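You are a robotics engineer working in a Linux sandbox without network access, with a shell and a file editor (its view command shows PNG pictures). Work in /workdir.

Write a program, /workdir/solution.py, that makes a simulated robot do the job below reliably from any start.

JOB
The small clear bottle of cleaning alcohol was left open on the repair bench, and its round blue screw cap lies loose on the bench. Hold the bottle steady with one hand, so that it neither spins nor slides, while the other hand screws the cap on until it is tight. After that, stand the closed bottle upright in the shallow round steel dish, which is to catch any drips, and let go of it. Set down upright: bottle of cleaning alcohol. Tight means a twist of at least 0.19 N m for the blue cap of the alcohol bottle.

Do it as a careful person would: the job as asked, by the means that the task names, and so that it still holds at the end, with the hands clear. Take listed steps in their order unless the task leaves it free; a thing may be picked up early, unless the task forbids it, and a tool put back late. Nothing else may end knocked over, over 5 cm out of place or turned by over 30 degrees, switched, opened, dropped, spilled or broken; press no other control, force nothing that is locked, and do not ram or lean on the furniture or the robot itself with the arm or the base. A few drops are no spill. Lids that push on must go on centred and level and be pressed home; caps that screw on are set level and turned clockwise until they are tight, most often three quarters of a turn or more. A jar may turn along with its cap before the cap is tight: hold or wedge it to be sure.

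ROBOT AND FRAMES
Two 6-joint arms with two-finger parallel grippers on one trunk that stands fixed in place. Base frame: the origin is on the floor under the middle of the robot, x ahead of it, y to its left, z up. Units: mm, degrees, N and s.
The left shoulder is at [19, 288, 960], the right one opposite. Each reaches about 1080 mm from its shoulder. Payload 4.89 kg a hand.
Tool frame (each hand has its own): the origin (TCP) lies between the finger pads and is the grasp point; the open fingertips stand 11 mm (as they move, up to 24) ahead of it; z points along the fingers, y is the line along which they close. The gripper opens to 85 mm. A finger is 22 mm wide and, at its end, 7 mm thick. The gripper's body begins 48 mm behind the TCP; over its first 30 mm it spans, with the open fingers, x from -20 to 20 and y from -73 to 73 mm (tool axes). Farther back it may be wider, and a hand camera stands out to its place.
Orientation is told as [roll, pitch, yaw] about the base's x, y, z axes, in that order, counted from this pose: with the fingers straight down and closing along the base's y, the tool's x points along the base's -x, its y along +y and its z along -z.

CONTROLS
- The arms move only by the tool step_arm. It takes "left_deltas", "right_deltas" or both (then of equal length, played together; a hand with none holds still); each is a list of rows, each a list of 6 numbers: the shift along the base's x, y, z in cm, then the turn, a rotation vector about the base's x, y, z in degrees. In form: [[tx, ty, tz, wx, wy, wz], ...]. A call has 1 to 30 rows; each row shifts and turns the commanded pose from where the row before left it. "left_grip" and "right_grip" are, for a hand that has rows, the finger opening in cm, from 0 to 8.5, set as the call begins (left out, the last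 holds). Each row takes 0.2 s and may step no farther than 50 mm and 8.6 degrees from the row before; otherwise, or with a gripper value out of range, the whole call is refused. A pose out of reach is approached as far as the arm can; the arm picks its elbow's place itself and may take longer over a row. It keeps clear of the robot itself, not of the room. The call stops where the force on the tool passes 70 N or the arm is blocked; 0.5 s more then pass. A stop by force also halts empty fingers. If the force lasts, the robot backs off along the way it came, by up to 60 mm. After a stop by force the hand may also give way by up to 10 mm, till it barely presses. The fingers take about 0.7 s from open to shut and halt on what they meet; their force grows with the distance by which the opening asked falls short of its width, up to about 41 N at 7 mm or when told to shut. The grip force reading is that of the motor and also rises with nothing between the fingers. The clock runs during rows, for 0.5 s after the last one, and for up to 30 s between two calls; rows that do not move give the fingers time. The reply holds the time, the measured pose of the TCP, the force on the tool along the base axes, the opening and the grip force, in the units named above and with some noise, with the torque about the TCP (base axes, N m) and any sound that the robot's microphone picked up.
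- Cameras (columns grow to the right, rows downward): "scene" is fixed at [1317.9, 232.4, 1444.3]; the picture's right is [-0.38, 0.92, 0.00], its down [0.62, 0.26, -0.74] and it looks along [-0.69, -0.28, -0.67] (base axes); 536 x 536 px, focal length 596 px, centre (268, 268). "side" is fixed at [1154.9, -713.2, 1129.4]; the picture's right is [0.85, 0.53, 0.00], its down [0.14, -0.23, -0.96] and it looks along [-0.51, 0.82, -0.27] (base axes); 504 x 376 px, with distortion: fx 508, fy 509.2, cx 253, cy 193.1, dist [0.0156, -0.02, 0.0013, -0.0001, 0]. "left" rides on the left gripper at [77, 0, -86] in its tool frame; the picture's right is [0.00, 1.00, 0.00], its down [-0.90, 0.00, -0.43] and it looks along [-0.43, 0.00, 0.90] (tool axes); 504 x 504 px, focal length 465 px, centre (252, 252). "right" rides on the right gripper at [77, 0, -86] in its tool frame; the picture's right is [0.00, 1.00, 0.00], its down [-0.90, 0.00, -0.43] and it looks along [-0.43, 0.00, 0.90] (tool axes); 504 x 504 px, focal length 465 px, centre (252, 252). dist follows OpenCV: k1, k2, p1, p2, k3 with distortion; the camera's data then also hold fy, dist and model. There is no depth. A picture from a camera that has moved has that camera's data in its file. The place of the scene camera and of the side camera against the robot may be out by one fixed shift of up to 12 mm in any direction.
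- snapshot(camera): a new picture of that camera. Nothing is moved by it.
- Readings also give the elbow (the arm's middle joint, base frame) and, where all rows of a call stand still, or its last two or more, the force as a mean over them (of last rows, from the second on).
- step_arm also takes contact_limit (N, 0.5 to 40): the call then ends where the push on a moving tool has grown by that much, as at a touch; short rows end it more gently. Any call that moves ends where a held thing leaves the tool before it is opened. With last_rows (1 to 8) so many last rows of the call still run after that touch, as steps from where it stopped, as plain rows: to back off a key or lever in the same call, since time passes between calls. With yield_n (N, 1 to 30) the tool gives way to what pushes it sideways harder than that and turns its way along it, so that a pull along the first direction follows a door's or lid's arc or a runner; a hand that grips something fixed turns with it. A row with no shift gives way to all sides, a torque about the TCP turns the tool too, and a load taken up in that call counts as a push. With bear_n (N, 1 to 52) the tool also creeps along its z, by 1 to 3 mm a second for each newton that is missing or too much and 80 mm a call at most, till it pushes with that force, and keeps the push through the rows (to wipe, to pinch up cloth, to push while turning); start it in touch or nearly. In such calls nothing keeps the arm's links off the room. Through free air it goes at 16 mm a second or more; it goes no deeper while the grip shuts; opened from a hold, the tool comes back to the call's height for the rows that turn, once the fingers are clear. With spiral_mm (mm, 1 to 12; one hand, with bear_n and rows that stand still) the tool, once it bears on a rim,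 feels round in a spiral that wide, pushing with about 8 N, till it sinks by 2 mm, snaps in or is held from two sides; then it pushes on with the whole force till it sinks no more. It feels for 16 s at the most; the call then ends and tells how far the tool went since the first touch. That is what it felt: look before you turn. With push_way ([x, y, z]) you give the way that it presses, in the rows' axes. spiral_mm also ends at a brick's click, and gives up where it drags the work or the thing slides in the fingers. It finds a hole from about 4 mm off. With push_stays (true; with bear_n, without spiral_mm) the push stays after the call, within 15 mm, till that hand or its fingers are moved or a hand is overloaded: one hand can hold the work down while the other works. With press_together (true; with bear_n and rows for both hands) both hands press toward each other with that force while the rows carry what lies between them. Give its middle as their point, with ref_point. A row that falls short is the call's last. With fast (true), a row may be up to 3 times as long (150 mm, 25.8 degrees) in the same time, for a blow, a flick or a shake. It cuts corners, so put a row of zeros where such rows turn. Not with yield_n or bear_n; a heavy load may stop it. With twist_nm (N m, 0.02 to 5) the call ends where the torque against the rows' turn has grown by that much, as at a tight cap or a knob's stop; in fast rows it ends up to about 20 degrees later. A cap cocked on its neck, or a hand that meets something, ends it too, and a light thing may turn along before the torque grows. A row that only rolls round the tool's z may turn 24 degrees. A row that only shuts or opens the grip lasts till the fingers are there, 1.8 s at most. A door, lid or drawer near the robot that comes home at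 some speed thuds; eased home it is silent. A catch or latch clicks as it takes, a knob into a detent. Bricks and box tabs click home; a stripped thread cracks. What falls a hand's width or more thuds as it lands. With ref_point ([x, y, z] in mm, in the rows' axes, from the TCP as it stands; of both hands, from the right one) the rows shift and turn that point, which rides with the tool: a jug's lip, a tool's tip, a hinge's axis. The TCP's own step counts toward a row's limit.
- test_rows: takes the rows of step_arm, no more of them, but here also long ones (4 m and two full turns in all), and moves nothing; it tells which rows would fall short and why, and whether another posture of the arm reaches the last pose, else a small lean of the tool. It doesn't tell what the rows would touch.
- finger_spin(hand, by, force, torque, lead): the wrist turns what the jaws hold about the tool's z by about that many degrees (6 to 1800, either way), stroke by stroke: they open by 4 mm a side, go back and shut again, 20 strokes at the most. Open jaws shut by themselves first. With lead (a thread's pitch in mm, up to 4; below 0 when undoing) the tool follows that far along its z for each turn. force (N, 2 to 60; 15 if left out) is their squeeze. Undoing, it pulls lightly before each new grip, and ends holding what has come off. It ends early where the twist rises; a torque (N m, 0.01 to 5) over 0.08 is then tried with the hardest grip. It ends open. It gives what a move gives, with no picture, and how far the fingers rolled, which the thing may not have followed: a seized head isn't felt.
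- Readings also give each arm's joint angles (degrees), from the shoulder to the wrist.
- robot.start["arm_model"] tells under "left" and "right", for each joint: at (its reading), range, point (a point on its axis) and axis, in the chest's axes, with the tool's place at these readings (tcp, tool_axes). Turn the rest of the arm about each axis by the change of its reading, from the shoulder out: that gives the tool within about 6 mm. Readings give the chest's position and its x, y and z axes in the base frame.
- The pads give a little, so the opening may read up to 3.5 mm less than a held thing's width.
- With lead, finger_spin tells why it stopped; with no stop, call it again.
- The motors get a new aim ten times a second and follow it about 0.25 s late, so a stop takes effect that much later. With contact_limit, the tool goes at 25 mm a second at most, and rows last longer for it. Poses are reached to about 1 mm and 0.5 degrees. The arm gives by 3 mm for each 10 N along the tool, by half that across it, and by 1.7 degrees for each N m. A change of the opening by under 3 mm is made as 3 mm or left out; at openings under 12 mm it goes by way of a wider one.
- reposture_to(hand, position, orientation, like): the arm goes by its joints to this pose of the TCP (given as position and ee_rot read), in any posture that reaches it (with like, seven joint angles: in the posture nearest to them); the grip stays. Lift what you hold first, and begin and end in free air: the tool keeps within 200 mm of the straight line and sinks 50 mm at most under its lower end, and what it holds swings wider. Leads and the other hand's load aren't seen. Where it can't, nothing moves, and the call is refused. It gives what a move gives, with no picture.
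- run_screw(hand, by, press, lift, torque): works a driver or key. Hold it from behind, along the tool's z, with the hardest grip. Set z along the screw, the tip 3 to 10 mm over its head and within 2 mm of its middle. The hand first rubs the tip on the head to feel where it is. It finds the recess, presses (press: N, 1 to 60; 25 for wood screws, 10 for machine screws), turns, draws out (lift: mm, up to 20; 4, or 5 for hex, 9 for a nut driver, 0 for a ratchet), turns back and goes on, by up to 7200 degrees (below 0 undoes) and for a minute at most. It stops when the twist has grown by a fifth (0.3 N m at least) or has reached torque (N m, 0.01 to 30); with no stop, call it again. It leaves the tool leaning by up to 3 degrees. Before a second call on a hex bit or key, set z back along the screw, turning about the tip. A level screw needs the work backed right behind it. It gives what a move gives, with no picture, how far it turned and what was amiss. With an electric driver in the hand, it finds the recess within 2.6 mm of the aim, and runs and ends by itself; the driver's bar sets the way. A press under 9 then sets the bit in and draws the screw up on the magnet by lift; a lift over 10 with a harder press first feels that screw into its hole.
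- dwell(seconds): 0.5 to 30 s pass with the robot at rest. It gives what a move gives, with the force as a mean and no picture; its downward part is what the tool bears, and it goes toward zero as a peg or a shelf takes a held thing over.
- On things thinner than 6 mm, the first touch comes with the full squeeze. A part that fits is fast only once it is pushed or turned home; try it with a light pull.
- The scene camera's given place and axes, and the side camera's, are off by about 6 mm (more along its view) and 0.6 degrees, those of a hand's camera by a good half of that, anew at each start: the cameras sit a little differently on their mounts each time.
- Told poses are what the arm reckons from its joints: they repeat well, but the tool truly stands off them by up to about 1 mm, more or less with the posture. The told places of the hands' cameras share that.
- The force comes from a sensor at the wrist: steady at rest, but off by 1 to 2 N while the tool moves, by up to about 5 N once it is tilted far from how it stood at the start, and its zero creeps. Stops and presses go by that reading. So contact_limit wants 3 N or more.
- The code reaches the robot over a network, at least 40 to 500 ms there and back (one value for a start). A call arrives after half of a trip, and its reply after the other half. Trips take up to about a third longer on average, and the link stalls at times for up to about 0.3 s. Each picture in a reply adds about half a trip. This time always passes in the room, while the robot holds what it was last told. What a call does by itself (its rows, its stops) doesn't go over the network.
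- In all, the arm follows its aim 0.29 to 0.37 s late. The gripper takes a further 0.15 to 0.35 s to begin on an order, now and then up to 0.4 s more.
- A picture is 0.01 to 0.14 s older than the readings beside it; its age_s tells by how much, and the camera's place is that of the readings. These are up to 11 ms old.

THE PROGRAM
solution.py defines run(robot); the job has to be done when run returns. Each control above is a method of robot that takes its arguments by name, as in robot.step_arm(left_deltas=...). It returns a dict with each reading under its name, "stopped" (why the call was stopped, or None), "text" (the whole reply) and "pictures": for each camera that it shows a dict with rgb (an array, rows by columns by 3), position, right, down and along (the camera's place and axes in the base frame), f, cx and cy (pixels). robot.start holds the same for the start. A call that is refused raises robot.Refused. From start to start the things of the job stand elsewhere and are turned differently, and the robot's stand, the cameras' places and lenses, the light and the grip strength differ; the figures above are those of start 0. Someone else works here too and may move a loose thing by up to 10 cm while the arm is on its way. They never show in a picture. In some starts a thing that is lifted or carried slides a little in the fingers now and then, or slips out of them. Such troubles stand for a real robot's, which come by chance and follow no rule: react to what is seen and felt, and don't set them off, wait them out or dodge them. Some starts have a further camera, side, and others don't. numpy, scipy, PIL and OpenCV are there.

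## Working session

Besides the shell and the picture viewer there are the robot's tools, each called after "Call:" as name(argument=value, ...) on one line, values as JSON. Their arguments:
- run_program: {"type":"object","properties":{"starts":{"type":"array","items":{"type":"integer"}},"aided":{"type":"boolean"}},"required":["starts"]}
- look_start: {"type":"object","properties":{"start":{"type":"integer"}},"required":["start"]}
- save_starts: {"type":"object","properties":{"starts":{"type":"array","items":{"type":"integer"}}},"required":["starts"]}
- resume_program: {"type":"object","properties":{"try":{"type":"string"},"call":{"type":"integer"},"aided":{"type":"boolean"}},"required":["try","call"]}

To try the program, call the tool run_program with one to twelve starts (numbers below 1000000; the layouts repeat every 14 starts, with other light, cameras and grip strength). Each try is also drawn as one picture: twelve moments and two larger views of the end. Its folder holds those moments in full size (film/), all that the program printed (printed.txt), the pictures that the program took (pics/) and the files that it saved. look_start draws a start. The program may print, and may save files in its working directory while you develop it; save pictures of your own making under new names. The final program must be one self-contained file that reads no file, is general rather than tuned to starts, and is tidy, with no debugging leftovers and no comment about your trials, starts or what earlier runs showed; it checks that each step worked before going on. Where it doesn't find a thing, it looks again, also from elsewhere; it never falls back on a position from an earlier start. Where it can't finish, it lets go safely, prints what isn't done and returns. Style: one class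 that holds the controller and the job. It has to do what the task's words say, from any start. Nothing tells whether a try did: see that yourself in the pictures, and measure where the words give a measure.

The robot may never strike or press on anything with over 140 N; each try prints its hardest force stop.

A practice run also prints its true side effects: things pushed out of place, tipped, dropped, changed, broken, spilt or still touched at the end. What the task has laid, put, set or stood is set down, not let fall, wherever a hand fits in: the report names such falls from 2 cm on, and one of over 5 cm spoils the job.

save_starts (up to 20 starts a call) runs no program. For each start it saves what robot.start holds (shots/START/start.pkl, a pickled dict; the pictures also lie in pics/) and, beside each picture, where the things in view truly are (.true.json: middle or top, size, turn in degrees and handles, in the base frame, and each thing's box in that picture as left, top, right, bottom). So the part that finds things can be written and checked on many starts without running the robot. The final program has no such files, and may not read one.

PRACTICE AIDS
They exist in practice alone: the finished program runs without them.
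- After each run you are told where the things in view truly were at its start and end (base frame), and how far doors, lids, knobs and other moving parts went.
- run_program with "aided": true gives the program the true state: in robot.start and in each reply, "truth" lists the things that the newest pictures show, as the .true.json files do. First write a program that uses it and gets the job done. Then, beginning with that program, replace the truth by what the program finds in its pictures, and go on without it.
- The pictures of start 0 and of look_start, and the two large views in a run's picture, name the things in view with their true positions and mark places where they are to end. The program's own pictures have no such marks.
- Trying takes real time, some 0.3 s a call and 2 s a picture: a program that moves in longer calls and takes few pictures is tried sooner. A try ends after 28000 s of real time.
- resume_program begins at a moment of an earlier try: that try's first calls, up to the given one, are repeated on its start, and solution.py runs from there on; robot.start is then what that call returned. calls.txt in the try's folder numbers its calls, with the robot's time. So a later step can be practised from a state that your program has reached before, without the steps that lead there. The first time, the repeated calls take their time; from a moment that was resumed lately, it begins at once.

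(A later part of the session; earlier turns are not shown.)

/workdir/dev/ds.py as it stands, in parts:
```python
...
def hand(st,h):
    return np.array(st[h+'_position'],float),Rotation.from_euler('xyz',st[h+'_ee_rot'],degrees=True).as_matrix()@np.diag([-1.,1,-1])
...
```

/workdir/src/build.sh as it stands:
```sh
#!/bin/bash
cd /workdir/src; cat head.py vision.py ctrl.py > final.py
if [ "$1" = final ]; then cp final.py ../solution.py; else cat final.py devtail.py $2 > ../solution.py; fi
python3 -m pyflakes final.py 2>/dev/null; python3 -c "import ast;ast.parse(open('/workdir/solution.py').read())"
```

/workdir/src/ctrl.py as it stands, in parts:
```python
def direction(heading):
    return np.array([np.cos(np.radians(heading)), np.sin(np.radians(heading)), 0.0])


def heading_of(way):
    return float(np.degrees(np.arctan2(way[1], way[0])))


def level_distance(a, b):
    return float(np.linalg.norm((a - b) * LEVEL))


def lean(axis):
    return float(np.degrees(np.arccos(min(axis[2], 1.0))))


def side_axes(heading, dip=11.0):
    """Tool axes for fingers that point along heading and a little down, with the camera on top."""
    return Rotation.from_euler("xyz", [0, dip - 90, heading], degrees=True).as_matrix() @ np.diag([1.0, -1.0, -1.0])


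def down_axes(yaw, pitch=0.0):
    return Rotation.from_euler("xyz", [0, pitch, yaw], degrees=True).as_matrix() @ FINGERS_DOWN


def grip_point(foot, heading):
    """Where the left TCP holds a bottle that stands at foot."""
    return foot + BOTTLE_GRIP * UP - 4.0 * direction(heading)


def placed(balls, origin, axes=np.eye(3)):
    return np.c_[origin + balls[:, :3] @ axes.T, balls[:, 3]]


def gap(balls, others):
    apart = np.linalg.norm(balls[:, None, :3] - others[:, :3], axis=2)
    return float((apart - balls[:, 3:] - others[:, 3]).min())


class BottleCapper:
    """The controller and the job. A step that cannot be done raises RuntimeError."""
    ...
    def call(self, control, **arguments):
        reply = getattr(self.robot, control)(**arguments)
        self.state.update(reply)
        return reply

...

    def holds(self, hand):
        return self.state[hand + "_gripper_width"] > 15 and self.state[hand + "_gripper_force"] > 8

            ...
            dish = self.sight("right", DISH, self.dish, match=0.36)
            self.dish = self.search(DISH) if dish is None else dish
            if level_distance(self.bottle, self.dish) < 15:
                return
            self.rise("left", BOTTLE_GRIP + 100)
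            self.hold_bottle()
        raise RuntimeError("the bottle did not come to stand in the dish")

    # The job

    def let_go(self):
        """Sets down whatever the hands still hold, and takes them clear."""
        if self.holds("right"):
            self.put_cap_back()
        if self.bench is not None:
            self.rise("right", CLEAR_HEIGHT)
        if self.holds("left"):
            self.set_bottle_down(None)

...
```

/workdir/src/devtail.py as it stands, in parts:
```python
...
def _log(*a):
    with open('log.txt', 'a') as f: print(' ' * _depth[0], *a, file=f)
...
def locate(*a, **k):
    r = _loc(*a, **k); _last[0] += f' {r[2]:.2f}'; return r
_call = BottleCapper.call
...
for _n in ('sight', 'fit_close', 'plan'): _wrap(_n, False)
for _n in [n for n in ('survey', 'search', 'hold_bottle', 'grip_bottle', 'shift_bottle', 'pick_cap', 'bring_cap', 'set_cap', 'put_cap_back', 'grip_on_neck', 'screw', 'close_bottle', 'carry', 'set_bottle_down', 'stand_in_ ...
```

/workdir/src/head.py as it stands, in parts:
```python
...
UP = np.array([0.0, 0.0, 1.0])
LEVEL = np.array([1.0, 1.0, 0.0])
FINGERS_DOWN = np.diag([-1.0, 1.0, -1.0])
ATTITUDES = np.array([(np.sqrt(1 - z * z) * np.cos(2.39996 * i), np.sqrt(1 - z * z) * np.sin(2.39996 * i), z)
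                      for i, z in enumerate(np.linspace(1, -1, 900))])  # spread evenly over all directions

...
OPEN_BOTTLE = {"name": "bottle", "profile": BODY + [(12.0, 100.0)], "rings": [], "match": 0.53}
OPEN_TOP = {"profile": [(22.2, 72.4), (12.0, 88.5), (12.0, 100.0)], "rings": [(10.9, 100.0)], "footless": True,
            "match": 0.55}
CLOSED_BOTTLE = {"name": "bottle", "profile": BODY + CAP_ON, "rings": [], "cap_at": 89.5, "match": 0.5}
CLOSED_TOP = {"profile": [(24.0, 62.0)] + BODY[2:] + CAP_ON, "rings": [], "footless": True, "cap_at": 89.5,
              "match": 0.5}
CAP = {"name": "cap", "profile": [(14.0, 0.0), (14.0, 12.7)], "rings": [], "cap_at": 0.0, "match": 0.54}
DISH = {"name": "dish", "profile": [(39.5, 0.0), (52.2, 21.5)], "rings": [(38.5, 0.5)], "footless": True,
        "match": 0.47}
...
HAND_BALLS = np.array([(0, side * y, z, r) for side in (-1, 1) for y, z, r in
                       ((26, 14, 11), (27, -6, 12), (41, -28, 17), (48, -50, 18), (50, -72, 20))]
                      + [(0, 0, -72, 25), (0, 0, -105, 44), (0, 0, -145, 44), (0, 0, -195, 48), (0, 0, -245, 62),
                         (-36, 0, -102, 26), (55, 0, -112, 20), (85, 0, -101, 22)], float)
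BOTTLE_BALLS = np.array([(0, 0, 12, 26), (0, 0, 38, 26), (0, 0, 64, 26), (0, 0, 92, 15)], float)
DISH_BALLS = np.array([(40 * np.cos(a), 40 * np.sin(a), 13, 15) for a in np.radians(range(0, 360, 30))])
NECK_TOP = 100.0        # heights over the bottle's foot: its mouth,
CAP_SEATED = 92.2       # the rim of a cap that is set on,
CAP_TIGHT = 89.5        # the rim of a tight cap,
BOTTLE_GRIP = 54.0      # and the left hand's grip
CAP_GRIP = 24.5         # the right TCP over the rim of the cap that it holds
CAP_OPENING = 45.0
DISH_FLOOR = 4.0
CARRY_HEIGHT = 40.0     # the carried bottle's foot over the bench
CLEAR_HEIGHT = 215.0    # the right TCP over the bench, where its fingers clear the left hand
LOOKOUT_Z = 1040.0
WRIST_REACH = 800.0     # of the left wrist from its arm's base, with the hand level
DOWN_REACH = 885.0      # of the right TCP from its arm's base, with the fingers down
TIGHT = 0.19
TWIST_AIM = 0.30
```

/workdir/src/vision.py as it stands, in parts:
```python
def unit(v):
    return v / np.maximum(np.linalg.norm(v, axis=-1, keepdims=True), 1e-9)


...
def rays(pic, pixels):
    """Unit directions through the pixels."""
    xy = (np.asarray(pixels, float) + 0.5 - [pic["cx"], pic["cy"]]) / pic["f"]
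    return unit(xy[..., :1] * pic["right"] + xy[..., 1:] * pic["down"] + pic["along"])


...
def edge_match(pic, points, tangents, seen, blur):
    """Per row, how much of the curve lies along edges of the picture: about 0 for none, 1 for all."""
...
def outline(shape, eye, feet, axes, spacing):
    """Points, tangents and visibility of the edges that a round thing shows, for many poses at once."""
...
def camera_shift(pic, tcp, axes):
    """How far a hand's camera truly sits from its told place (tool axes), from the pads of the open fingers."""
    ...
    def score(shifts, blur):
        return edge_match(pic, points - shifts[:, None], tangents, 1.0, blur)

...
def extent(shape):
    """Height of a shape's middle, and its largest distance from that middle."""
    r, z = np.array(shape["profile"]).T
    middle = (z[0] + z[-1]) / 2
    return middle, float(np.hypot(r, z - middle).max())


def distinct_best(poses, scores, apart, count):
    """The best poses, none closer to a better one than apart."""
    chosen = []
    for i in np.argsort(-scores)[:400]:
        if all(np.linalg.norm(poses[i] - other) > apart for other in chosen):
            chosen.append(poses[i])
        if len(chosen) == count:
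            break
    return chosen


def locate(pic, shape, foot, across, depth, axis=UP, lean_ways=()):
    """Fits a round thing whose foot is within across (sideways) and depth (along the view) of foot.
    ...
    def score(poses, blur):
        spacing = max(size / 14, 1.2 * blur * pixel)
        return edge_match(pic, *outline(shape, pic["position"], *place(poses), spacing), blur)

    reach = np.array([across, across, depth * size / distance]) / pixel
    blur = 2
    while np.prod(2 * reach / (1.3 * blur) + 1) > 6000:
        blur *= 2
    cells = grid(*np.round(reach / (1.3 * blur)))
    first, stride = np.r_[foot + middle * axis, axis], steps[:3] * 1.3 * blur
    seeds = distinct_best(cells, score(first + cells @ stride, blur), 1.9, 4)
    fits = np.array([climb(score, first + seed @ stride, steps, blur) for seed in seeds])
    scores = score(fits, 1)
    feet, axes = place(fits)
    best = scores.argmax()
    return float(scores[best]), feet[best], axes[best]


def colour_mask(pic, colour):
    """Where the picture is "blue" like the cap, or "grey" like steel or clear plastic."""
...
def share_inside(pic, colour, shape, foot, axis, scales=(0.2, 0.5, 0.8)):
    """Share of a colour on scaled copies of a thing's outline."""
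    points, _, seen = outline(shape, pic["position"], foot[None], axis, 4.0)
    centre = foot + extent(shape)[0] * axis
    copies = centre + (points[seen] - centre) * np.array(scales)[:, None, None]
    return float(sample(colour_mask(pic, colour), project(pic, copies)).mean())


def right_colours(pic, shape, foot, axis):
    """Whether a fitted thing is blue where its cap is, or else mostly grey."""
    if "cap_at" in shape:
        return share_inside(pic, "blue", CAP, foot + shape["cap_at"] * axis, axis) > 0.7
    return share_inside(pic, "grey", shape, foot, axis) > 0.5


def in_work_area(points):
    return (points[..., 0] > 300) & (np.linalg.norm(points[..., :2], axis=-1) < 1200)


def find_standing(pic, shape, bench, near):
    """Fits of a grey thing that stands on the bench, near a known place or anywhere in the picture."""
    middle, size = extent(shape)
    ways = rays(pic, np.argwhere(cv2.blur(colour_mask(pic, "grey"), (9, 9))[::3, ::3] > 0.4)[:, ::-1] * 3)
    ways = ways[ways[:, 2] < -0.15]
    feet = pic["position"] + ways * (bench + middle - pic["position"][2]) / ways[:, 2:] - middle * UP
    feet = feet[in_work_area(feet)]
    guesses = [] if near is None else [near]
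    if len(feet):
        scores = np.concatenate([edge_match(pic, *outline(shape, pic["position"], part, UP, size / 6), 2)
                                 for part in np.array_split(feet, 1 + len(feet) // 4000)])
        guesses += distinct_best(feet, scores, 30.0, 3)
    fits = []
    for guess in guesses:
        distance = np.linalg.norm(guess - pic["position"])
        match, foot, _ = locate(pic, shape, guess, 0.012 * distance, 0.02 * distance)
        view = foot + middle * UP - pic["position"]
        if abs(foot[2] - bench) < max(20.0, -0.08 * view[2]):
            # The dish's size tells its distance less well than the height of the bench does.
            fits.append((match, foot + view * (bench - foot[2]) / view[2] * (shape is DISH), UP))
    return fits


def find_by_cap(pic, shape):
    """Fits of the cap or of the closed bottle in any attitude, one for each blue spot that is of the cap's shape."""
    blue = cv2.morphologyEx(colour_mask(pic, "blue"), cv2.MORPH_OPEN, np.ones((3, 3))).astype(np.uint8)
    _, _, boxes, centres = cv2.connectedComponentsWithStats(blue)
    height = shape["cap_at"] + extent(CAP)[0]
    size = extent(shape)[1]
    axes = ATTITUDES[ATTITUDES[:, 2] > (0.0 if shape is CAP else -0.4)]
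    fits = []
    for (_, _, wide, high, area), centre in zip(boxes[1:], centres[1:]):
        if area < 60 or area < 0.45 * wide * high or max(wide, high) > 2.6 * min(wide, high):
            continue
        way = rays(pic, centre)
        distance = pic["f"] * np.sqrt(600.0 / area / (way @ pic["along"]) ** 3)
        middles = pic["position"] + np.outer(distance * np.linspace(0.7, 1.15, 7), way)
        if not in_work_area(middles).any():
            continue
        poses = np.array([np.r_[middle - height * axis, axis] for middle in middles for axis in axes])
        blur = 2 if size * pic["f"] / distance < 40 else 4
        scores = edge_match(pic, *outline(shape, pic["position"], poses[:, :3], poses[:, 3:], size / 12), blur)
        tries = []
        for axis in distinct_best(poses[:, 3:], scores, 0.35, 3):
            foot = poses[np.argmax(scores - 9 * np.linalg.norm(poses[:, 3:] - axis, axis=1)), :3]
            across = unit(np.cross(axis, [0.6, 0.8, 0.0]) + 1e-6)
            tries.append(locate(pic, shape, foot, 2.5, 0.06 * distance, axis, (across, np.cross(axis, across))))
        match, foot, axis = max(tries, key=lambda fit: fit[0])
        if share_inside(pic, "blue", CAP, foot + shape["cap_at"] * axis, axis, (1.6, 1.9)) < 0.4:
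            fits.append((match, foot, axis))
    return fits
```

View /workdir/dev/t.png

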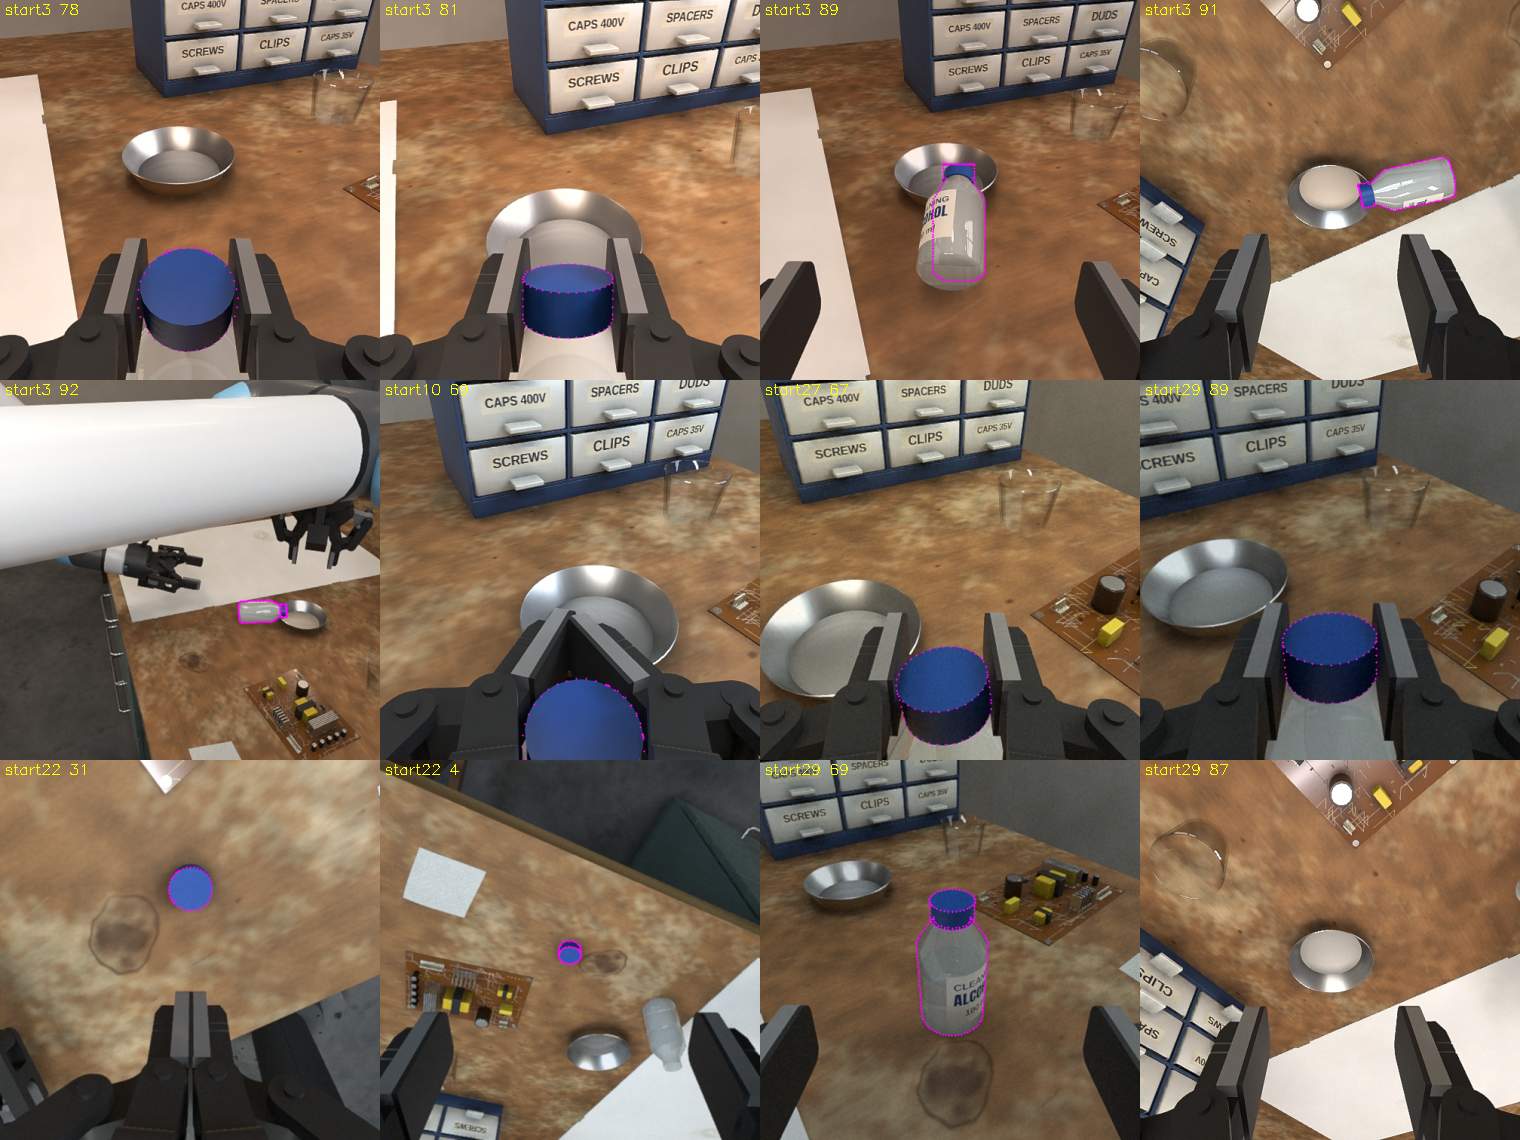

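```bash
cd /workdir/src; python3 - <<'E'
v=open('vision.py').read()
v=v[:v.index("def find_by_cap(")]+'''def fit_any_attitude(pic, shape, way, distance):
    """Fits the cap or the closed bottle, however it lies, where the cap is seen along way at about this distance."""
    height = shape["cap_at"] + extent(CAP)[0]
    size = extent(shape)[1]

    def refine(middle, axis):
        across = unit(np.cross(axis, [0.6, 0.8, 0.001]))
        return locate(pic, shape, middle - height * axis, 2.5, 0.06 * distance, axis, (across, np.cross(axis, across)))

    middles = np.repeat(pic["position"] + np.outer(distance * np.linspace(0.7, 1.15, 7), way), len(ATTITUDES), axis=0)
    axes = np.tile(ATTITUDES, (7, 1))
    scores = edge_match(pic, *outline(shape, pic["position"], middles - height * axes, axes, size / 12),
                        2 if size * pic["f"] / distance < 40 else 4)
    fits = [refine(middles[i], axes[i]) for i in distinct_best(axes, scores, 0.35, 3)]
    _, foot, axis = max(fits, key=lambda fit: fit[0])
    fits.append(refine(foot + height * axis, axis - 2 * (axis @ way) * way))  # its mirror image looks much the same
    match, foot, axis = max(fits, key=lambda fit: fit[0])
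    return (match, foot + 2 * height * axis, -axis) if shape is CAP and axis[2] < 0 else (match, foot, axis)


def find_by_cap(pic, shape, near):
    """Fits of the cap or the closed bottle: upright near a known place, and at each blue spot of the cap's shape."""
    fits = [] if near is None else [locate(pic, shape, near, 8.0, 12.0)]
    blue = cv2.morphologyEx(colour_mask(pic, "blue"), cv2.MORPH_OPEN, np.ones((3, 3))).astype(np.uint8)
    _, _, boxes, centres = cv2.connectedComponentsWithStats(blue)
    for (_, _, wide, high, area), centre in zip(boxes[1:], centres[1:]):
        if area < 60 or area < 0.45 * wide * high or max(wide, high) > 2.6 * min(wide, high):
            continue
        way = rays(pic, centre)
        distance = pic["f"] * np.sqrt(650.0 / area / (way @ pic["along"]) ** 3)
        middle = pic["position"] + distance * way
        if not in_work_area(pic["position"] + 0.85 * distance * way):
            continue
        fit = locate(pic, shape, middle - (shape["cap_at"] + extent(CAP)[0]) * UP, 3.0, 0.2 * distance)
        if fit[0] < shape["match"] + 0.2:
            turned = fit_any_attitude(pic, shape, way, distance)
            fit = turned if turned[0] > fit[0] + 0.05 else fit
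        if share_inside(pic, "blue", CAP, fit[1] + shape["cap_at"] * fit[2], fit[2], (1.6, 1.9)) < 0.4:
            fits.append(fit)
    return fits
'''
v=v.replace('''    """The best poses, none closer to a better one than apart."""
    chosen = []
    for i in np.argsort(-scores)[:400]:
        if all(np.linalg.norm(poses[i] - other) > apart for other in chosen):
            chosen.append(poses[i])''','''    """Indices of the best poses, none closer to a better one than apart."""
    chosen = []
    for i in np.argsort(-scores)[:400]:
        if all(np.linalg.norm(poses[i] - poses[other]) > apart for other in chosen):
            chosen.append(i)''')
v=v.replace("seeds = distinct_best(cells, score(first + cells @ stride, blur), 1.9, 4)","seeds = cells[distinct_best(cells, score(first + cells @ stride, blur), 1.9, 4)]")
v=v.replace("guesses += distinct_best(feet, scores, 30.0, 3)","guesses += list(feet[distinct_best(feet, scores, 30.0, 3)])")
open('vision.py','w').write(v)
h=open('head.py').read()
h=h.replace("np.linspace(1, -1, 900))])  # spread evenly over all directions","np.linspace(1, -0.3, 500))])  # axes spread evenly, from upright to past level")
h=h.replace("CARRY_HEIGHT = 40.0 ","CARRY_HEIGHT = 35.0 ").replace("DOWN_REACH = 885.0","DOWN_REACH = 884.0")
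open('head.py','w').write(h)

c=open('ctrl.py').read()
c=c[:c.index("    def holds(self, hand):")]+'''    def holds(self, hand, width=None):
        """Whether the fingers squeeze something, or something of this width."""
        opening = self.state[hand + "_gripper_width"]
        return self.state[hand + "_gripper_force"] > 8 and (opening > 10 if width is None else abs(opening - width) < 3)

    def step(self, hand, rows, **options):
        """Plays the rows and a resting one; returns why they were stopped, or None."""
        rows = [[float(value) for value in row] for row in rows] + [[0.0] * 6]
        for first in range(0, len(rows), 30):
            stop = self.call("step_arm", **{hand + "_deltas": rows[first:first + 30]}, **options)["stopped"]
            if stop:
                return stop
        return None

    def move(self, hand, position, axes=None, stride=35.0, **options):
        """Goes straight to a pose; tells whether it got there without a stop."""
        shift = position - self.position(hand)
        turn = np.zeros(3) if axes is None else Rotation.from_matrix(axes @ self.axes(hand).T).as_rotvec(degrees=True)
        count = int(np.ceil(max(np.linalg.norm(shift) / stride, np.linalg.norm(turn) / 8, 1)))
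        stop = self.step(hand, [np.r_[shift / 10, turn] / count] * count, **options)
        return not stop and np.linalg.norm(position - self.position(hand)) < 4

    def rise(self, hand, height):
        """Goes straight up to at least this height over the bench."""
        for _ in range(2):
            missing = self.bench + height - self.position(hand)[2]
            if missing > 3:
                self.move(hand, self.position(hand) + missing * UP)

    def touch_down(self, hand, distance):
        """Lowers the hand gently by up to distance; tells whether it met something."""
        count = int(np.ceil(max(distance, 3.0) / 3))
        return bool(self.step(hand, [[0, 0, -0.3, 0, 0, 0]] * count, contact_limit=4))

    def roll(self, yaw):
        """Turns the right hand about the vertical; tells whether it got there without a stop."""
        turn = yaw - self.yaw()
        count = int(np.ceil(abs(turn) / 20))
        stop = self.step("right", [[0, 0, 0, 0, 0, turn / count]] * count) if abs(turn) > 1 else None
        return not stop and abs(yaw - self.yaw()) < 5

    def grip(self, hand, opening):
        if opening == 0 or abs(self.state[hand + "_gripper_width"] - opening) > 2:
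            self.step(hand, [[0] * 6], **{hand + "_grip": opening / 10})

    def within_reach(self, point):
        """The point, drawn in towards the right arm's base as far as needed."""
        out = (point - self.arm_base["right"]) * LEVEL
        return point - unit(out) * max(np.linalg.norm(out) - DOWN_REACH, 0.0)

    def hover(self, place, yaw):
        """Takes the right hand over a place, passing above the left hand."""
        self.rise("right", CLEAR_HEIGHT)
        self.move("right", self.within_reach(np.r_[place[:2], self.bench + CLEAR_HEIGHT]), down_axes(self.yaw()))
        return self.roll(yaw)

    def watch(self, place, heading):
        """Aims the right hand's camera at a place on the bench, from high up and from the side."""
        position = self.within_reach(np.r_[(place - 195 * direction(heading))[:2], LOOKOUT_Z])
        if self.bench is not None:
            self.rise("right", CLEAR_HEIGHT)
        if abs(self.yaw() - heading) > 60:
            self.roll(heading)
        if np.linalg.norm(position - self.position("right")) > 30 or abs(self.yaw() - heading) > 10:
            self.move("right", position, down_axes(heading, -15))

    # Looking

    def look(self, camera):
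        """A new picture; a hand's camera is put right by what it shows of its own open fingers."""
        pic = dict(self.call("snapshot", camera=camera)["pictures"][camera])
        if camera in self.camera_fit:
            if self.camera_fit[camera][1] < 0.7 and self.state[camera + "_gripper_width"] > 84:
                fit = camera_shift(pic, self.position(camera), self.axes(camera))
                if fit[1] > max(self.camera_fit[camera][1], 0.5):
                    self.camera_fit[camera] = fit
            pic["position"] = pic["position"] + self.axes(camera) @ self.camera_fit[camera][0]
        return pic

    def sight(self, camera, shape, near=None, least=None):
        """Foot and axis of a thing in a new picture, near the given place or elsewhere; None if it isn't seen."""
        pic = self.look(camera)
        fits = find_by_cap(pic, shape, near) if "cap_at" in shape else find_standing(pic, shape, self.bench, near)
        for match, foot, axis in sorted(fits, key=lambda fit: -fit[0]):
            if match > (least or shape["match"]) and in_work_area(foot) and right_colours(pic, shape, foot, axis):
                return foot, axis
        return None

    def search(self, shape, last=None):
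        """Looks with the hands' cameras, at its last place, where the fixed cameras see it, then all over the bench."""
        for camera in ("left", "right") if shape is OPEN_BOTTLE else ("right", "left"):
            seen = self.sight(camera, shape, last)
            if seen:
                return seen
        hints = [self.sight(camera, shape, least=0.45) for camera in self.fixed_cameras]
        places = [] if last is None else [last]
        places += [hint[0] for hint in hints if hint]
        places += [np.array([x, y, 0.0]) for x, y in ((680, -120), (900, -120), (950, 120), (700, 120), (550, 0))]
        for heading, place in itertools.product((35, 80), places):
            self.watch(place, heading)
            seen = self.sight("right", shape)
            if seen:
                return seen
        raise RuntimeError(f"the {shape['name']} is nowhere to be seen")

    def fit_close(self, camera, shape, foot, spread=7.0):
        """Foot and axis of a thing that is expected at the fingers, or None if it isn't there."""
        pic = self.look(camera)
        lean_ways = () if shape is OPEN_TOP else (direction(self.heading()), direction(self.heading() + 90))
        match, foot, axis = locate(pic, shape, foot, spread, spread, UP, lean_ways)
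        return (foot, axis) if match > shape["match"] and right_colours(pic, shape, foot, axis) else None

    def survey(self):
        """Turns the left hand level, and finds the things and the height of the bench."""
        orientation = Rotation.from_matrix(side_axes(-28, 20) @ FINGERS_DOWN.T).as_euler("xyz", degrees=True)
        self.call("reposture_to", hand="left", position=[540, 220, LOOKOUT_Z - 20], orientation=orientation.tolist(),
                  like=[15, 30, 0, 100, 30, -80, 0])
        self.cap = self.search(CAP)[0]
        self.bench = self.cap[2]
        self.watch(self.cap, 25)
        self.bottle = self.search(OPEN_BOTTLE)[0]
        self.bench = (self.cap[2] + self.bottle[2]) / 2
        self.dish = self.search(DISH)[0]

    # Planning

    def cap_yaw(self, foot, heading):
        """The right hand's best turn for taking the cap while the bottle is held at foot, and the gap it leaves."""
        others = np.vstack([placed(HAND_BALLS, grip_point(foot, heading), side_axes(heading)),
                            placed(BOTTLE_BALLS, foot), placed(DISH_BALLS, self.dish), *self.bad_footing])
        options = []
        for yaw in range(-120, 181, 10):
            way_down = np.vstack([placed(HAND_BALLS, self.cap + (CAP_GRIP + height) * UP, down_axes(yaw))
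                                  for height in range(0, 151, 25)])
            room = gap(way_down, others)
            options.append((min(room, 25.0) - 0.02 * abs((yaw - heading + 90) % 180 - 90), room, yaw))
        _, room, yaw = max(options)
        return yaw, room

    def plan(self):
        """Where and from which side the left hand best holds the bottle, so that the right hand can work."""
        radial = heading_of(self.bottle - self.arm_base["left"])
        held = self.holds("left")
        headings = [self.heading()] * held + [radial + turn for turn in (0, -12, -24, -36, -48, 12, 24)]
        shifts = [np.zeros(3)] + [far * direction(way) for far in range(20, 161, 20) for way in (180, 140, 95)]
        options = []
        for shift, (rank, heading) in itertools.product(shifts[:1] if self.closed else shifts, enumerate(headings)):
            path = np.linspace(self.bottle, self.bottle + shift, 5)
            grips = [grip_point(foot, heading) for foot in path]
            flaws = [max(level_distance(grip - 237 * direction(heading), self.arm_base["left"]) for grip in grips)
                     - WRIST_REACH,
                     6 - min(gap(placed(HAND_BALLS, grip, side_axes(heading)), placed(DISH_BALLS, self.dish))
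                             for grip in [grips[0] - 50 * direction(heading)] + grips)]
            if not self.closed:
                # The bench is known to reach towards the robot only as far as things were seen to lie on it.
                flaws += [level_distance(path[-1], self.arm_base["right"]) - DOWN_REACH + 2 * (not held),
                          (8 if held else 12) - self.cap_yaw(path[-1], heading)[1],
                          min(self.cap[0], self.bottle[0]) - 15 - path[-1][0]]
                for thing, room in ((self.cap, 50.0), (self.dish, 88.0)):
                    apart = [level_distance(foot, thing) for foot in path]
                    flaws.append(min(room, apart[0] - 2) - min(apart))
            flaw = sum(max(value, 0.0) for value in flaws)
            options.append((20 * flaw + np.linalg.norm(shift) + 3 * rank, len(options), path[-1], heading))
            if flaw == 0:
                break
        return min(options)[2:]

    # The bottle in the left hand

    def hold_bottle(self):
        """Closes in on the bottle from the side, looking again at every stage, and grips it."""
        shape = CLOSED_BOTTLE if self.closed else OPEN_BOTTLE
        for _ in range(6):
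            heading = self.plan()[1]
            for back, up in ((170, 100), (125, 10), (70, 0)):
                stage = grip_point(self.bottle, heading) - back * direction(heading) + up * UP
                self.move("left", stage, side_axes(heading))
                seen = self.sight("left", shape, self.bottle)
                if not seen or level_distance(seen[0], self.bottle) > 20 or lean(seen[1]) > 10:
                    break
                self.bottle = seen[0]
            else:
                if self.grip_bottle(heading):
                    return
            self.rise("left", BOTTLE_GRIP + 100)
            self.find_bottle()
        raise RuntimeError("the bottle could not be gripped")

    def find_bottle(self):
        self.bottle, axis = self.search(CLOSED_BOTTLE if self.closed else OPEN_BOTTLE, self.bottle)
        if lean(axis) > 10:
            raise RuntimeError("the bottle has fallen over")

    def grip_bottle(self, heading):
        """Moves the open fingers round the bottle and shuts them; tells whether they hold it."""
        top = CLOSED_TOP if self.closed else OPEN_TOP
        self.move("left", grip_point(self.bottle, heading), side_axes(heading), stride=15.0)
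        seen = self.fit_close("left", top, self.bottle, 12.0)
        if not seen:
            return False
        if np.linalg.norm(grip_point(seen[0], heading) - self.position("left")) > 1.5:
            self.move("left", grip_point(seen[0], heading), side_axes(heading), stride=8.0)
        self.grip("left", 0)
        seen = self.fit_close("left", top, seen[0])
        if not seen or not self.holds("left", BOTTLE_WIDTH):
            self.grip("left", 85)
            return False
        self.bottle = seen[0]
        if not self.closed:
            self.bench = self.bottle[2]
        return True

    def regrip_bottle(self):
        """Lets the bottle stand free for a moment and grips it afresh."""
        self.grip("left", 85)
        if not self.grip_bottle(self.heading()):
            self.rise("left", BOTTLE_GRIP + 100)
            self.find_bottle()
            self.hold_bottle()

    def shift_bottle(self, place, heading):
        """Moves the open bottle a hair above the bench to a better place, stopping early if it slides in the grip."""
        start, turn = self.position("left"), heading - self.heading()
        shift = (grip_point(place, heading) - start) * LEVEL
        held = self.move("left", start + 4 * UP, stride=4.0)
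        count = int(np.ceil(max(np.linalg.norm(shift) / 14, abs(turn) / 12)))
        for share in np.arange(1, count + 1) / count:
            held = held and self.move("left", start + 4 * UP + share * shift, side_axes(heading - (1 - share) * turn), 7.0)
            expected = self.position("left") - grip_point(np.zeros(3), self.heading())
            seen = self.fit_close("left", OPEN_TOP, expected, 12.0)
            self.bottle = np.r_[(seen[0] if seen else expected)[:2], self.bench]
            if not (held and seen and level_distance(seen[0], expected) < 4):
                break
        if self.holds("left"):
            self.touch_down("left", 9)
        self.regrip_bottle()

    # The cap in the right hand

    def pick_cap(self):
        """Takes the cap off the bench, looking again on the way down; tells whether the hand holds it."""
        self.cap, axis = self.search(CAP, self.cap)
        place, heading = self.plan()
        if level_distance(place, self.bottle) > 1 or abs(heading - self.heading()) > 1:
            self.watch(self.cap, 25)
            self.shift_bottle(place, heading)
            return False
        yaw, room = self.cap_yaw(self.bottle, heading)
        if room < 3:
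            raise RuntimeError("there is no room for the hand round the cap")
        self.grip("right", CAP_OPENING)
        self.hover(self.cap, yaw)
        for height in (120, 50):
            self.move("right", self.cap + height * UP, down_axes(yaw))
            seen = self.sight("right", CAP, self.cap)
            if not seen or level_distance(seen[0], self.cap) > 10:
                self.rise("right", CLEAR_HEIGHT)
                return False
            self.cap, axis = seen
        if lean(axis) > 30:
            raise RuntimeError("the cap lies on its side")
        if self.move("right", self.cap + 42 * UP, down_axes(yaw)) and self.touch_down("right", 28):
            if self.position("right")[2] > self.cap[2] + CAP_GRIP + 0.5:
                self.bad_footing.append(placed(HAND_BALLS[[0, 5]], self.position("right"), self.axes("right")))
            else:
                self.move("right", self.position("right") + 3 * UP)
                self.grip("right", 0)
                if self.holds("right", CAP_WIDTH):
                    return True
                self.grip("right", CAP_OPENING)
        self.rise("right", CLEAR_HEIGHT)
        return False

    def bring_cap(self):
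        """Carries the cap over the bottle's mouth from the side, past the left camera; tells whether it got there."""
        heading = self.heading()
        over_mouth = self.bottle + (NECK_TOP + CAP_GRIP + 22) * UP
        lifted = np.r_[self.position("right")[:2], over_mouth[2]]
        behind = (over_mouth - lifted) @ direction(heading)
        yaw = heading + 180 * (self.yaw() > heading + 90)
        return (self.move("right", lifted, stride=25.0)
                and (behind < 10 or self.move("right", lifted + behind * direction(heading), stride=25.0))
                and self.roll(yaw) and self.move("right", over_mouth, down_axes(yaw), stride=25.0))

    def set_cap(self):
        """Lines the held cap up with the mouth by the left hand's camera, and sets it on level."""
        aim = self.bottle + (NECK_TOP + 6.5) * UP
        self.move("right", aim + CAP_GRIP * UP, stride=5.0, contact_limit=4)
        rim = self.position("right") - CAP_GRIP * UP
        for _ in range(5):
            seen = self.holds("right", CAP_WIDTH) and self.fit_close("left", CAP, rim, 10.0)
            if not seen:
                return
            rim, axis = seen
            if level_distance(rim, aim) < 0.9 and lean(axis) < 2:
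                break
            righting = Rotation.from_rotvec(np.cross(axis, UP) * (lean(axis) > 1.5))
            self.move("right", aim + righting.apply(self.position("right") - rim),
                      righting.as_matrix() @ self.axes("right"), stride=5.0)
            rim = aim
        if self.touch_down("right", rim[2] - self.bottle[2] - CAP_SEATED + 4):
            self.grip("right", CAP_OPENING)

    def put_cap_back(self):
        """Sets a cap that is still in the hand down where it was taken from."""
        yaw = self.cap_yaw(self.bottle, self.heading())[0]
        self.hover(self.cap, yaw)
        self.move("right", self.cap + (CAP_GRIP + 20) * UP, down_axes(yaw))
        self.touch_down("right", 26)
        self.grip("right", CAP_OPENING)
        self.rise("right", CLEAR_HEIGHT)

    def grip_on_neck(self, rim, yaw):
        """Grips the cap on the bottle with the fingers centred round it; tells whether they hold it."""
        self.grip("right", CAP_OPENING)
        turned = self.roll(yaw) if level_distance(self.position("right"), rim) < 5 else self.hover(rim, yaw)
        seen = (turned and self.move("right", rim + CAP_GRIP * UP, down_axes(yaw))
                and self.fit_close("right", CAP, rim, 5.0))
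        if not seen or not self.move("right", np.r_[seen[0][:2], rim[2] + CAP_GRIP]):
            return False
        self.grip("right", 0)
        if not self.holds("right", CAP_WIDTH):
            self.grip("right", CAP_OPENING)
        return self.holds("right")

    def twist(self):
        return self.call("dwell", seconds=0.5)["right_ft_torque"][2]

    def screw(self, rim):
        """Turns the cap clockwise, gripping anew where the wrist runs out; tells whether it got tight."""
        loose = rim[2] - self.bottle[2] > CAP_SEATED - 0.7
        for _ in range(4):
            if not self.grip_on_neck(rim, self.state["right_joint angles"][0] + 160):
                return False
            rest, start = self.twist(), self.yaw()
            if loose and self.step("right", [[0, 0, 0, 0, 0, -8]] * 29, bear_n=3, twist_nm=0.15):
                if start - self.yaw() < 120:  # it binds too early, so the thread is crossed: back it off
                    self.step("right", [[0, 0, 0, 0, 0, 8]] * int((start - self.yaw()) / 8 + 2), bear_n=3)
                    return False
            loose, twists = False, [0.0]
            while (self.holds("right") and self.holds("left", BOTTLE_WIDTH) and self.state["right_joint angles"][6] < 160
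                   and twists[-1] < TWIST_AIM and min(twists[-6:]) < TWIST_ENOUGH and len(twists) < 70):
                self.step("right", [[0, 0, 0, 0, 0, -2.5]] * 2 + [[0] * 6], bear_n=3)
                twists.append(self.state["right_ft_torque"][2] - rest)
            under_load = self.twist()
            self.grip("right", CAP_OPENING)
            if under_load - self.twist() > TWIST_ENOUGH:
                return True
        return False

    def close_bottle(self):
        """Goes on from wherever the cap is, on the bench, in the hand or on the neck, until it is tight."""
        tight = False
        for _ in range(16):
            if self.holds("right"):
                self.put_cap_back()
            on_neck = self.fit_close("left", CAP, self.bottle + (CAP_SEATED + 2) * UP)
            if not on_neck:
                self.check_bottle()
                if self.pick_cap() and self.bring_cap():
                    self.set_cap()
                continue
            rim, axis = on_neck
            height = rim[2] - self.bottle[2]
            level = lean(axis) < 3.5 and height < CAP_SEATED + 1.5
            if tight and level and height < CAP_TIGHT + 1.5:
                self.closed = True
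                return
            if level:
                tight = self.screw(rim)
                self.grip("right", CAP_OPENING)
                self.roll(self.heading())
            elif self.grip_on_neck(rim, self.heading()):
                self.set_cap()
        raise RuntimeError("the cap did not go on tight")

    def check_bottle(self):
        """Makes sure that the open bottle is still in the left hand, with its mouth where it is thought to be."""
        seen = self.holds("left", BOTTLE_WIDTH) and self.fit_close("left", OPEN_TOP, self.bottle)
        if not seen or np.linalg.norm(seen[0] - self.bottle) > 2:
            self.rise("right", CLEAR_HEIGHT)
            self.regrip_bottle()

    # The bottle into the dish

    def carry(self):
        """Lifts the bottle and takes it over the dish, watching both; tells whether it stayed firm in the grip."""
        for _ in range(12):
            apart = level_distance(self.bottle, self.dish)
            shift = (self.bench + CARRY_HEIGHT - self.bottle[2]) * UP
            heading = self.heading()
            if shift[2] < 4:
                if apart < 3:
                    return True
                hop = apart - 85 if apart > 100 else apart - 60 if apart > 72 else apart
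                shift = shift + unit((self.dish - self.bottle) * LEVEL) * hop
                heading += (heading_of(self.dish - self.arm_base["left"]) - heading) * hop / apart
            self.move("left", self.position("left") + shift, side_axes(heading), stride=8.0)
            expected = self.position("left") - grip_point(np.zeros(3), self.heading())
            seen = self.holds("left", BOTTLE_WIDTH) and self.fit_close("left", CAP, expected + CAP_TIGHT * UP, 12.0)
            if not seen:
                return False
            self.bottle = seen[0] - CAP_TIGHT * seen[1]
            if np.linalg.norm(self.bottle - expected) > 12 and level_distance(self.bottle, self.dish) > 80:
                return False
            dish = self.sight("right", DISH, self.dish, least=0.36)
            if dish:
                self.dish = dish[0]
        return False

    def set_bottle_down(self):
        """Lowers a held bottle until it stands, lets go and draws the hand back."""
        if self.holds("left"):
            self.touch_down("left", self.position("left")[2] - BOTTLE_GRIP - self.bench + 5)
        self.grip("left", 85)
        way = direction(self.heading())
        self.bottle = np.r_[(self.position("left") + 4 * way)[:2], self.bench + DISH_FLOOR / 2]
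        self.move("left", self.position("left") - 60 * way + 5 * UP, stride=15.0)
        self.move("left", self.position("left") - 65 * way + 25 * UP)

    def stand_in_dish(self):
        for _ in range(6):
            self.watch(self.dish, 55)
            self.dish = self.search(DISH, self.dish)[0]
            self.watch(self.dish, 55)
            self.carry()
            self.set_bottle_down()
            self.find_bottle()
            self.dish = (self.sight("right", DISH, self.dish, least=0.36) or self.search(DISH))[0]
            if level_distance(self.bottle, self.dish) < 15:
                return
            self.rise("left", BOTTLE_GRIP + 100)
            self.hold_bottle()
        raise RuntimeError("the bottle did not come to stand in the dish")

'''+c[c.index("    # The job\n"):].replace("self.set_bottle_down(None)","self.set_bottle_down()")
open('ctrl.py','w').write(c)
h=open('head.py').read()
h=h.replace("TIGHT = 0.19\nTWIST_AIM = 0.30","TWIST_AIM = 0.30        # well over the 0.19 that counts as tight\nTWIST_ENOUGH = 0.23     # where the fingers slip on the cap before that")
h=h.replace("CAP_OPENING = 45.0","CAP_OPENING = 45.0\nCAP_WIDTH = 29.0        # openings that the grippers read on the cap\nBOTTLE_WIDTH = 47.0     # and on the bottle")
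open('head.py','w').write(h)
d=open('devtail.py').read()
d=d.replace("_last[0] += f' {r[2]:.2f}'","_last[0] += f' {r[0]:.2f}'").replace("'turn_cap_over',","'turn_cap_over', 'regrip_bottle', 'steady_bottle',")
open('devtail.py','w').write(d)
E
cat > inj1.py <<'E'


# ---- dev: drop tests over the rim (own fingers opened a little) ----
def run(robot):
    j = BottleCapper(robot)
    j.survey(); j.hold_bottle(); j.close_bottle()
    j.watch(j.dish, 55); j.dish = j.search(DISH, j.dish)[0]
    _log('READY', j._n)
    home = j.bottle.copy()
    for side, apart in [(90, 70), (90, 58), (90, 46), (90, 32), (0, 32), (0, 46), (0, 70), (0, 58)]:
        j.dish = j.search(DISH, j.dish)[0]
        h = heading_of(j.dish - j.arm_base['left'])
        spot = j.dish + apart * direction(h + 180 - side)
        j.move('left', j.position('left') + (j.bench + CARRY_HEIGHT - j.bottle[2]) * UP, stride=10)
        j.move('left', grip_point(np.r_[spot[:2], j.bench + CARRY_HEIGHT], h), side_axes(h), stride=15)
        if j.holds('left', 47):
            j.grip('left', 51); j.grip('left', 0); j.call('dwell', seconds=0.5)
        _log('TEST', side, apart, j.state['left_gripper_width'], j.state['left_wrist_force'])
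        a = j.sight('left', CAP); b = j.sight('right', CLOSED_BOTTLE, least=0.3)
        # bring it back upright on the bench for the next test
        t = [v for k, v in j._truth.items() if k.startswith('bottle')][0]
        if not j.holds('left') or not a: break
        rim, axis = a; foot = rim - 89.5 * axis
        j.move('left', j.position('left') + 30 * UP, stride=8)
        back = j.dish - 120 * direction(h)
        r = Rotation.from_rotvec(unit(np.cross(axis, UP)) * np.radians(lean(axis)) * (0.5 if axis @ direction(h) > 0.2 else 1))
        j.move('left', np.r_[back[:2], j.bench + 40] + r.apply(j.position('left') - 30 * UP - foot), r.as_matrix() @ j.axes('left'), stride=10)
        j.look('right')
        j.touch_down('left', 50); j.grip('left', 85)
        j.move('left', j.position('left') - 80 * direction(h) + 40 * UP)
        j.bottle = back; j.find_bottle(); j.rise('left', 154); j.hold_bottle()
E
./build.sh dev inj1.py
```

```text
(no output)
```

Call:
run_program(starts=[20], aided=true)

```text
start 20: the program ran to its end; ended at 311 s after 174 calls; force stops 0; side effects: alcohol bottle tipped; picture: runs/010_start20/film.png
truly, at the start (base frame, mm): bottle of cleaning alcohol middle [716.0, 16.0, 810.0], turned -157.0 degrees; steel screw dish middle [930.0, 19.0, 772.0], turned 72.0 degrees; white cotton wipe middle [644.0, -193.0, 760.0], its own corners [[608.0, -154.0, 760.0], [609.0, -225.0, 760.0], [679.0, -232.0, 760.0], [678.0, -161.0, 760.0]], 100% lying open; blue cap of the alcohol bottle middle [638.0, -80.0, 766.0], turned -90.0 degrees; brown power board middle [778.0, -180.0, 773.0], turned -82.0 degrees
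truly, at the end (base frame, mm): bottle of cleaning alcohol middle [933.0, 11.0, 792.0], turned -115.0 degrees; steel screw dish middle [923.0, 13.0, 772.0], turned 76.0 degrees; blue cap of the alcohol bottle middle [975.0, -5.0, 797.0], turned 68.0 degrees; glass rinsing cup middle [948.0, -180.0, 785.0], turned -90.0 degrees; brown power board middle [778.0, -180.0, 773.0], turned -82.0 degrees; brown capacitor middle [1164.0, 0.0, 853.0], turned 0.0 degrees; brown capacitor middle [1172.0, -28.0, 853.0], turned 0.0 degrees; small drawer marked CAPS 400V middle [1188.0, -28.0, 855.0], slid to 0.0 (shut 0.0, open 110.0); small drawer marked SCREWS middle [1188.0, -28.0, 799.0], slid to 0.0 (shut 0.0, open 110.0); small drawer marked FUSES middle [1188.0, -28.0, 911.0], slid to 0.0 (shut 0.0, open 110.0); white cotton wipe middle [644.0, -193.0, 760.0], its own corners [[608.0, -154.0, 760.0], [609.0, -225.0, 760.0], [679.0, -232.0, 760.0], [678.0, -161.0, 760.0]], 100% lying open; small drawer marked SPACERS middle [1188.0, -140.0, 855.0], slid to 0.0 (shut 0.0, open 110.0); white diffuser plate middle [903.0, 355.0, 761.0], turned 0.0 degrees; small drawer marked CLIPS middle [1188.0, -140.0, 799.0], slid to 0.0 (shut 0.0, open 110.0); small drawer marked LENSES middle [1188.0, -140.0, 911.0], slid to 0.0 (shut 0.0, open 110.0); small parts cabinet middle [1195.0, -140.0, 884.0], turned -90.0 degrees
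truly, parts that move: small drawer marked FEET slides from 0 (shut) to 110 (open) mm: 0 at the start, 0 to 0 on the way, 0 at the end; small drawer marked LENSES slides from 0 (shut) to 110 (open) mm: 0 at the start, 0 to 0 on the way, 0 at the end; small drawer marked SALVAGE slides from 0 (shut) to 110 (open) mm: 0 at the start, 0 to 0 on the way, 0 at the end; small drawer marked CELLS slides from 0 (shut) to 110 (open) mm: 0 at the start, 0 to 0 on the way, 0 at the end; small drawer marked DUDS slides from 0 (shut) to 110 (open) mm: 0 at the start, 0 to 0 on the way, 0 at the end; small drawer marked CLIPS slides from 0 (shut) to 110 (open) mm: 0 at the start, 0 to 0 on the way, 0 at the end; small drawer marked FUSES slides from 0 (shut) to 110 (open) mm: 0 at the start, 0 to 0 on the way, 0 at the end; small drawer marked CAPS 400V slides from 0 (shut) to 110 (open) mm: 0 at the start, 0 to 0 on the way, 0 at the end
```

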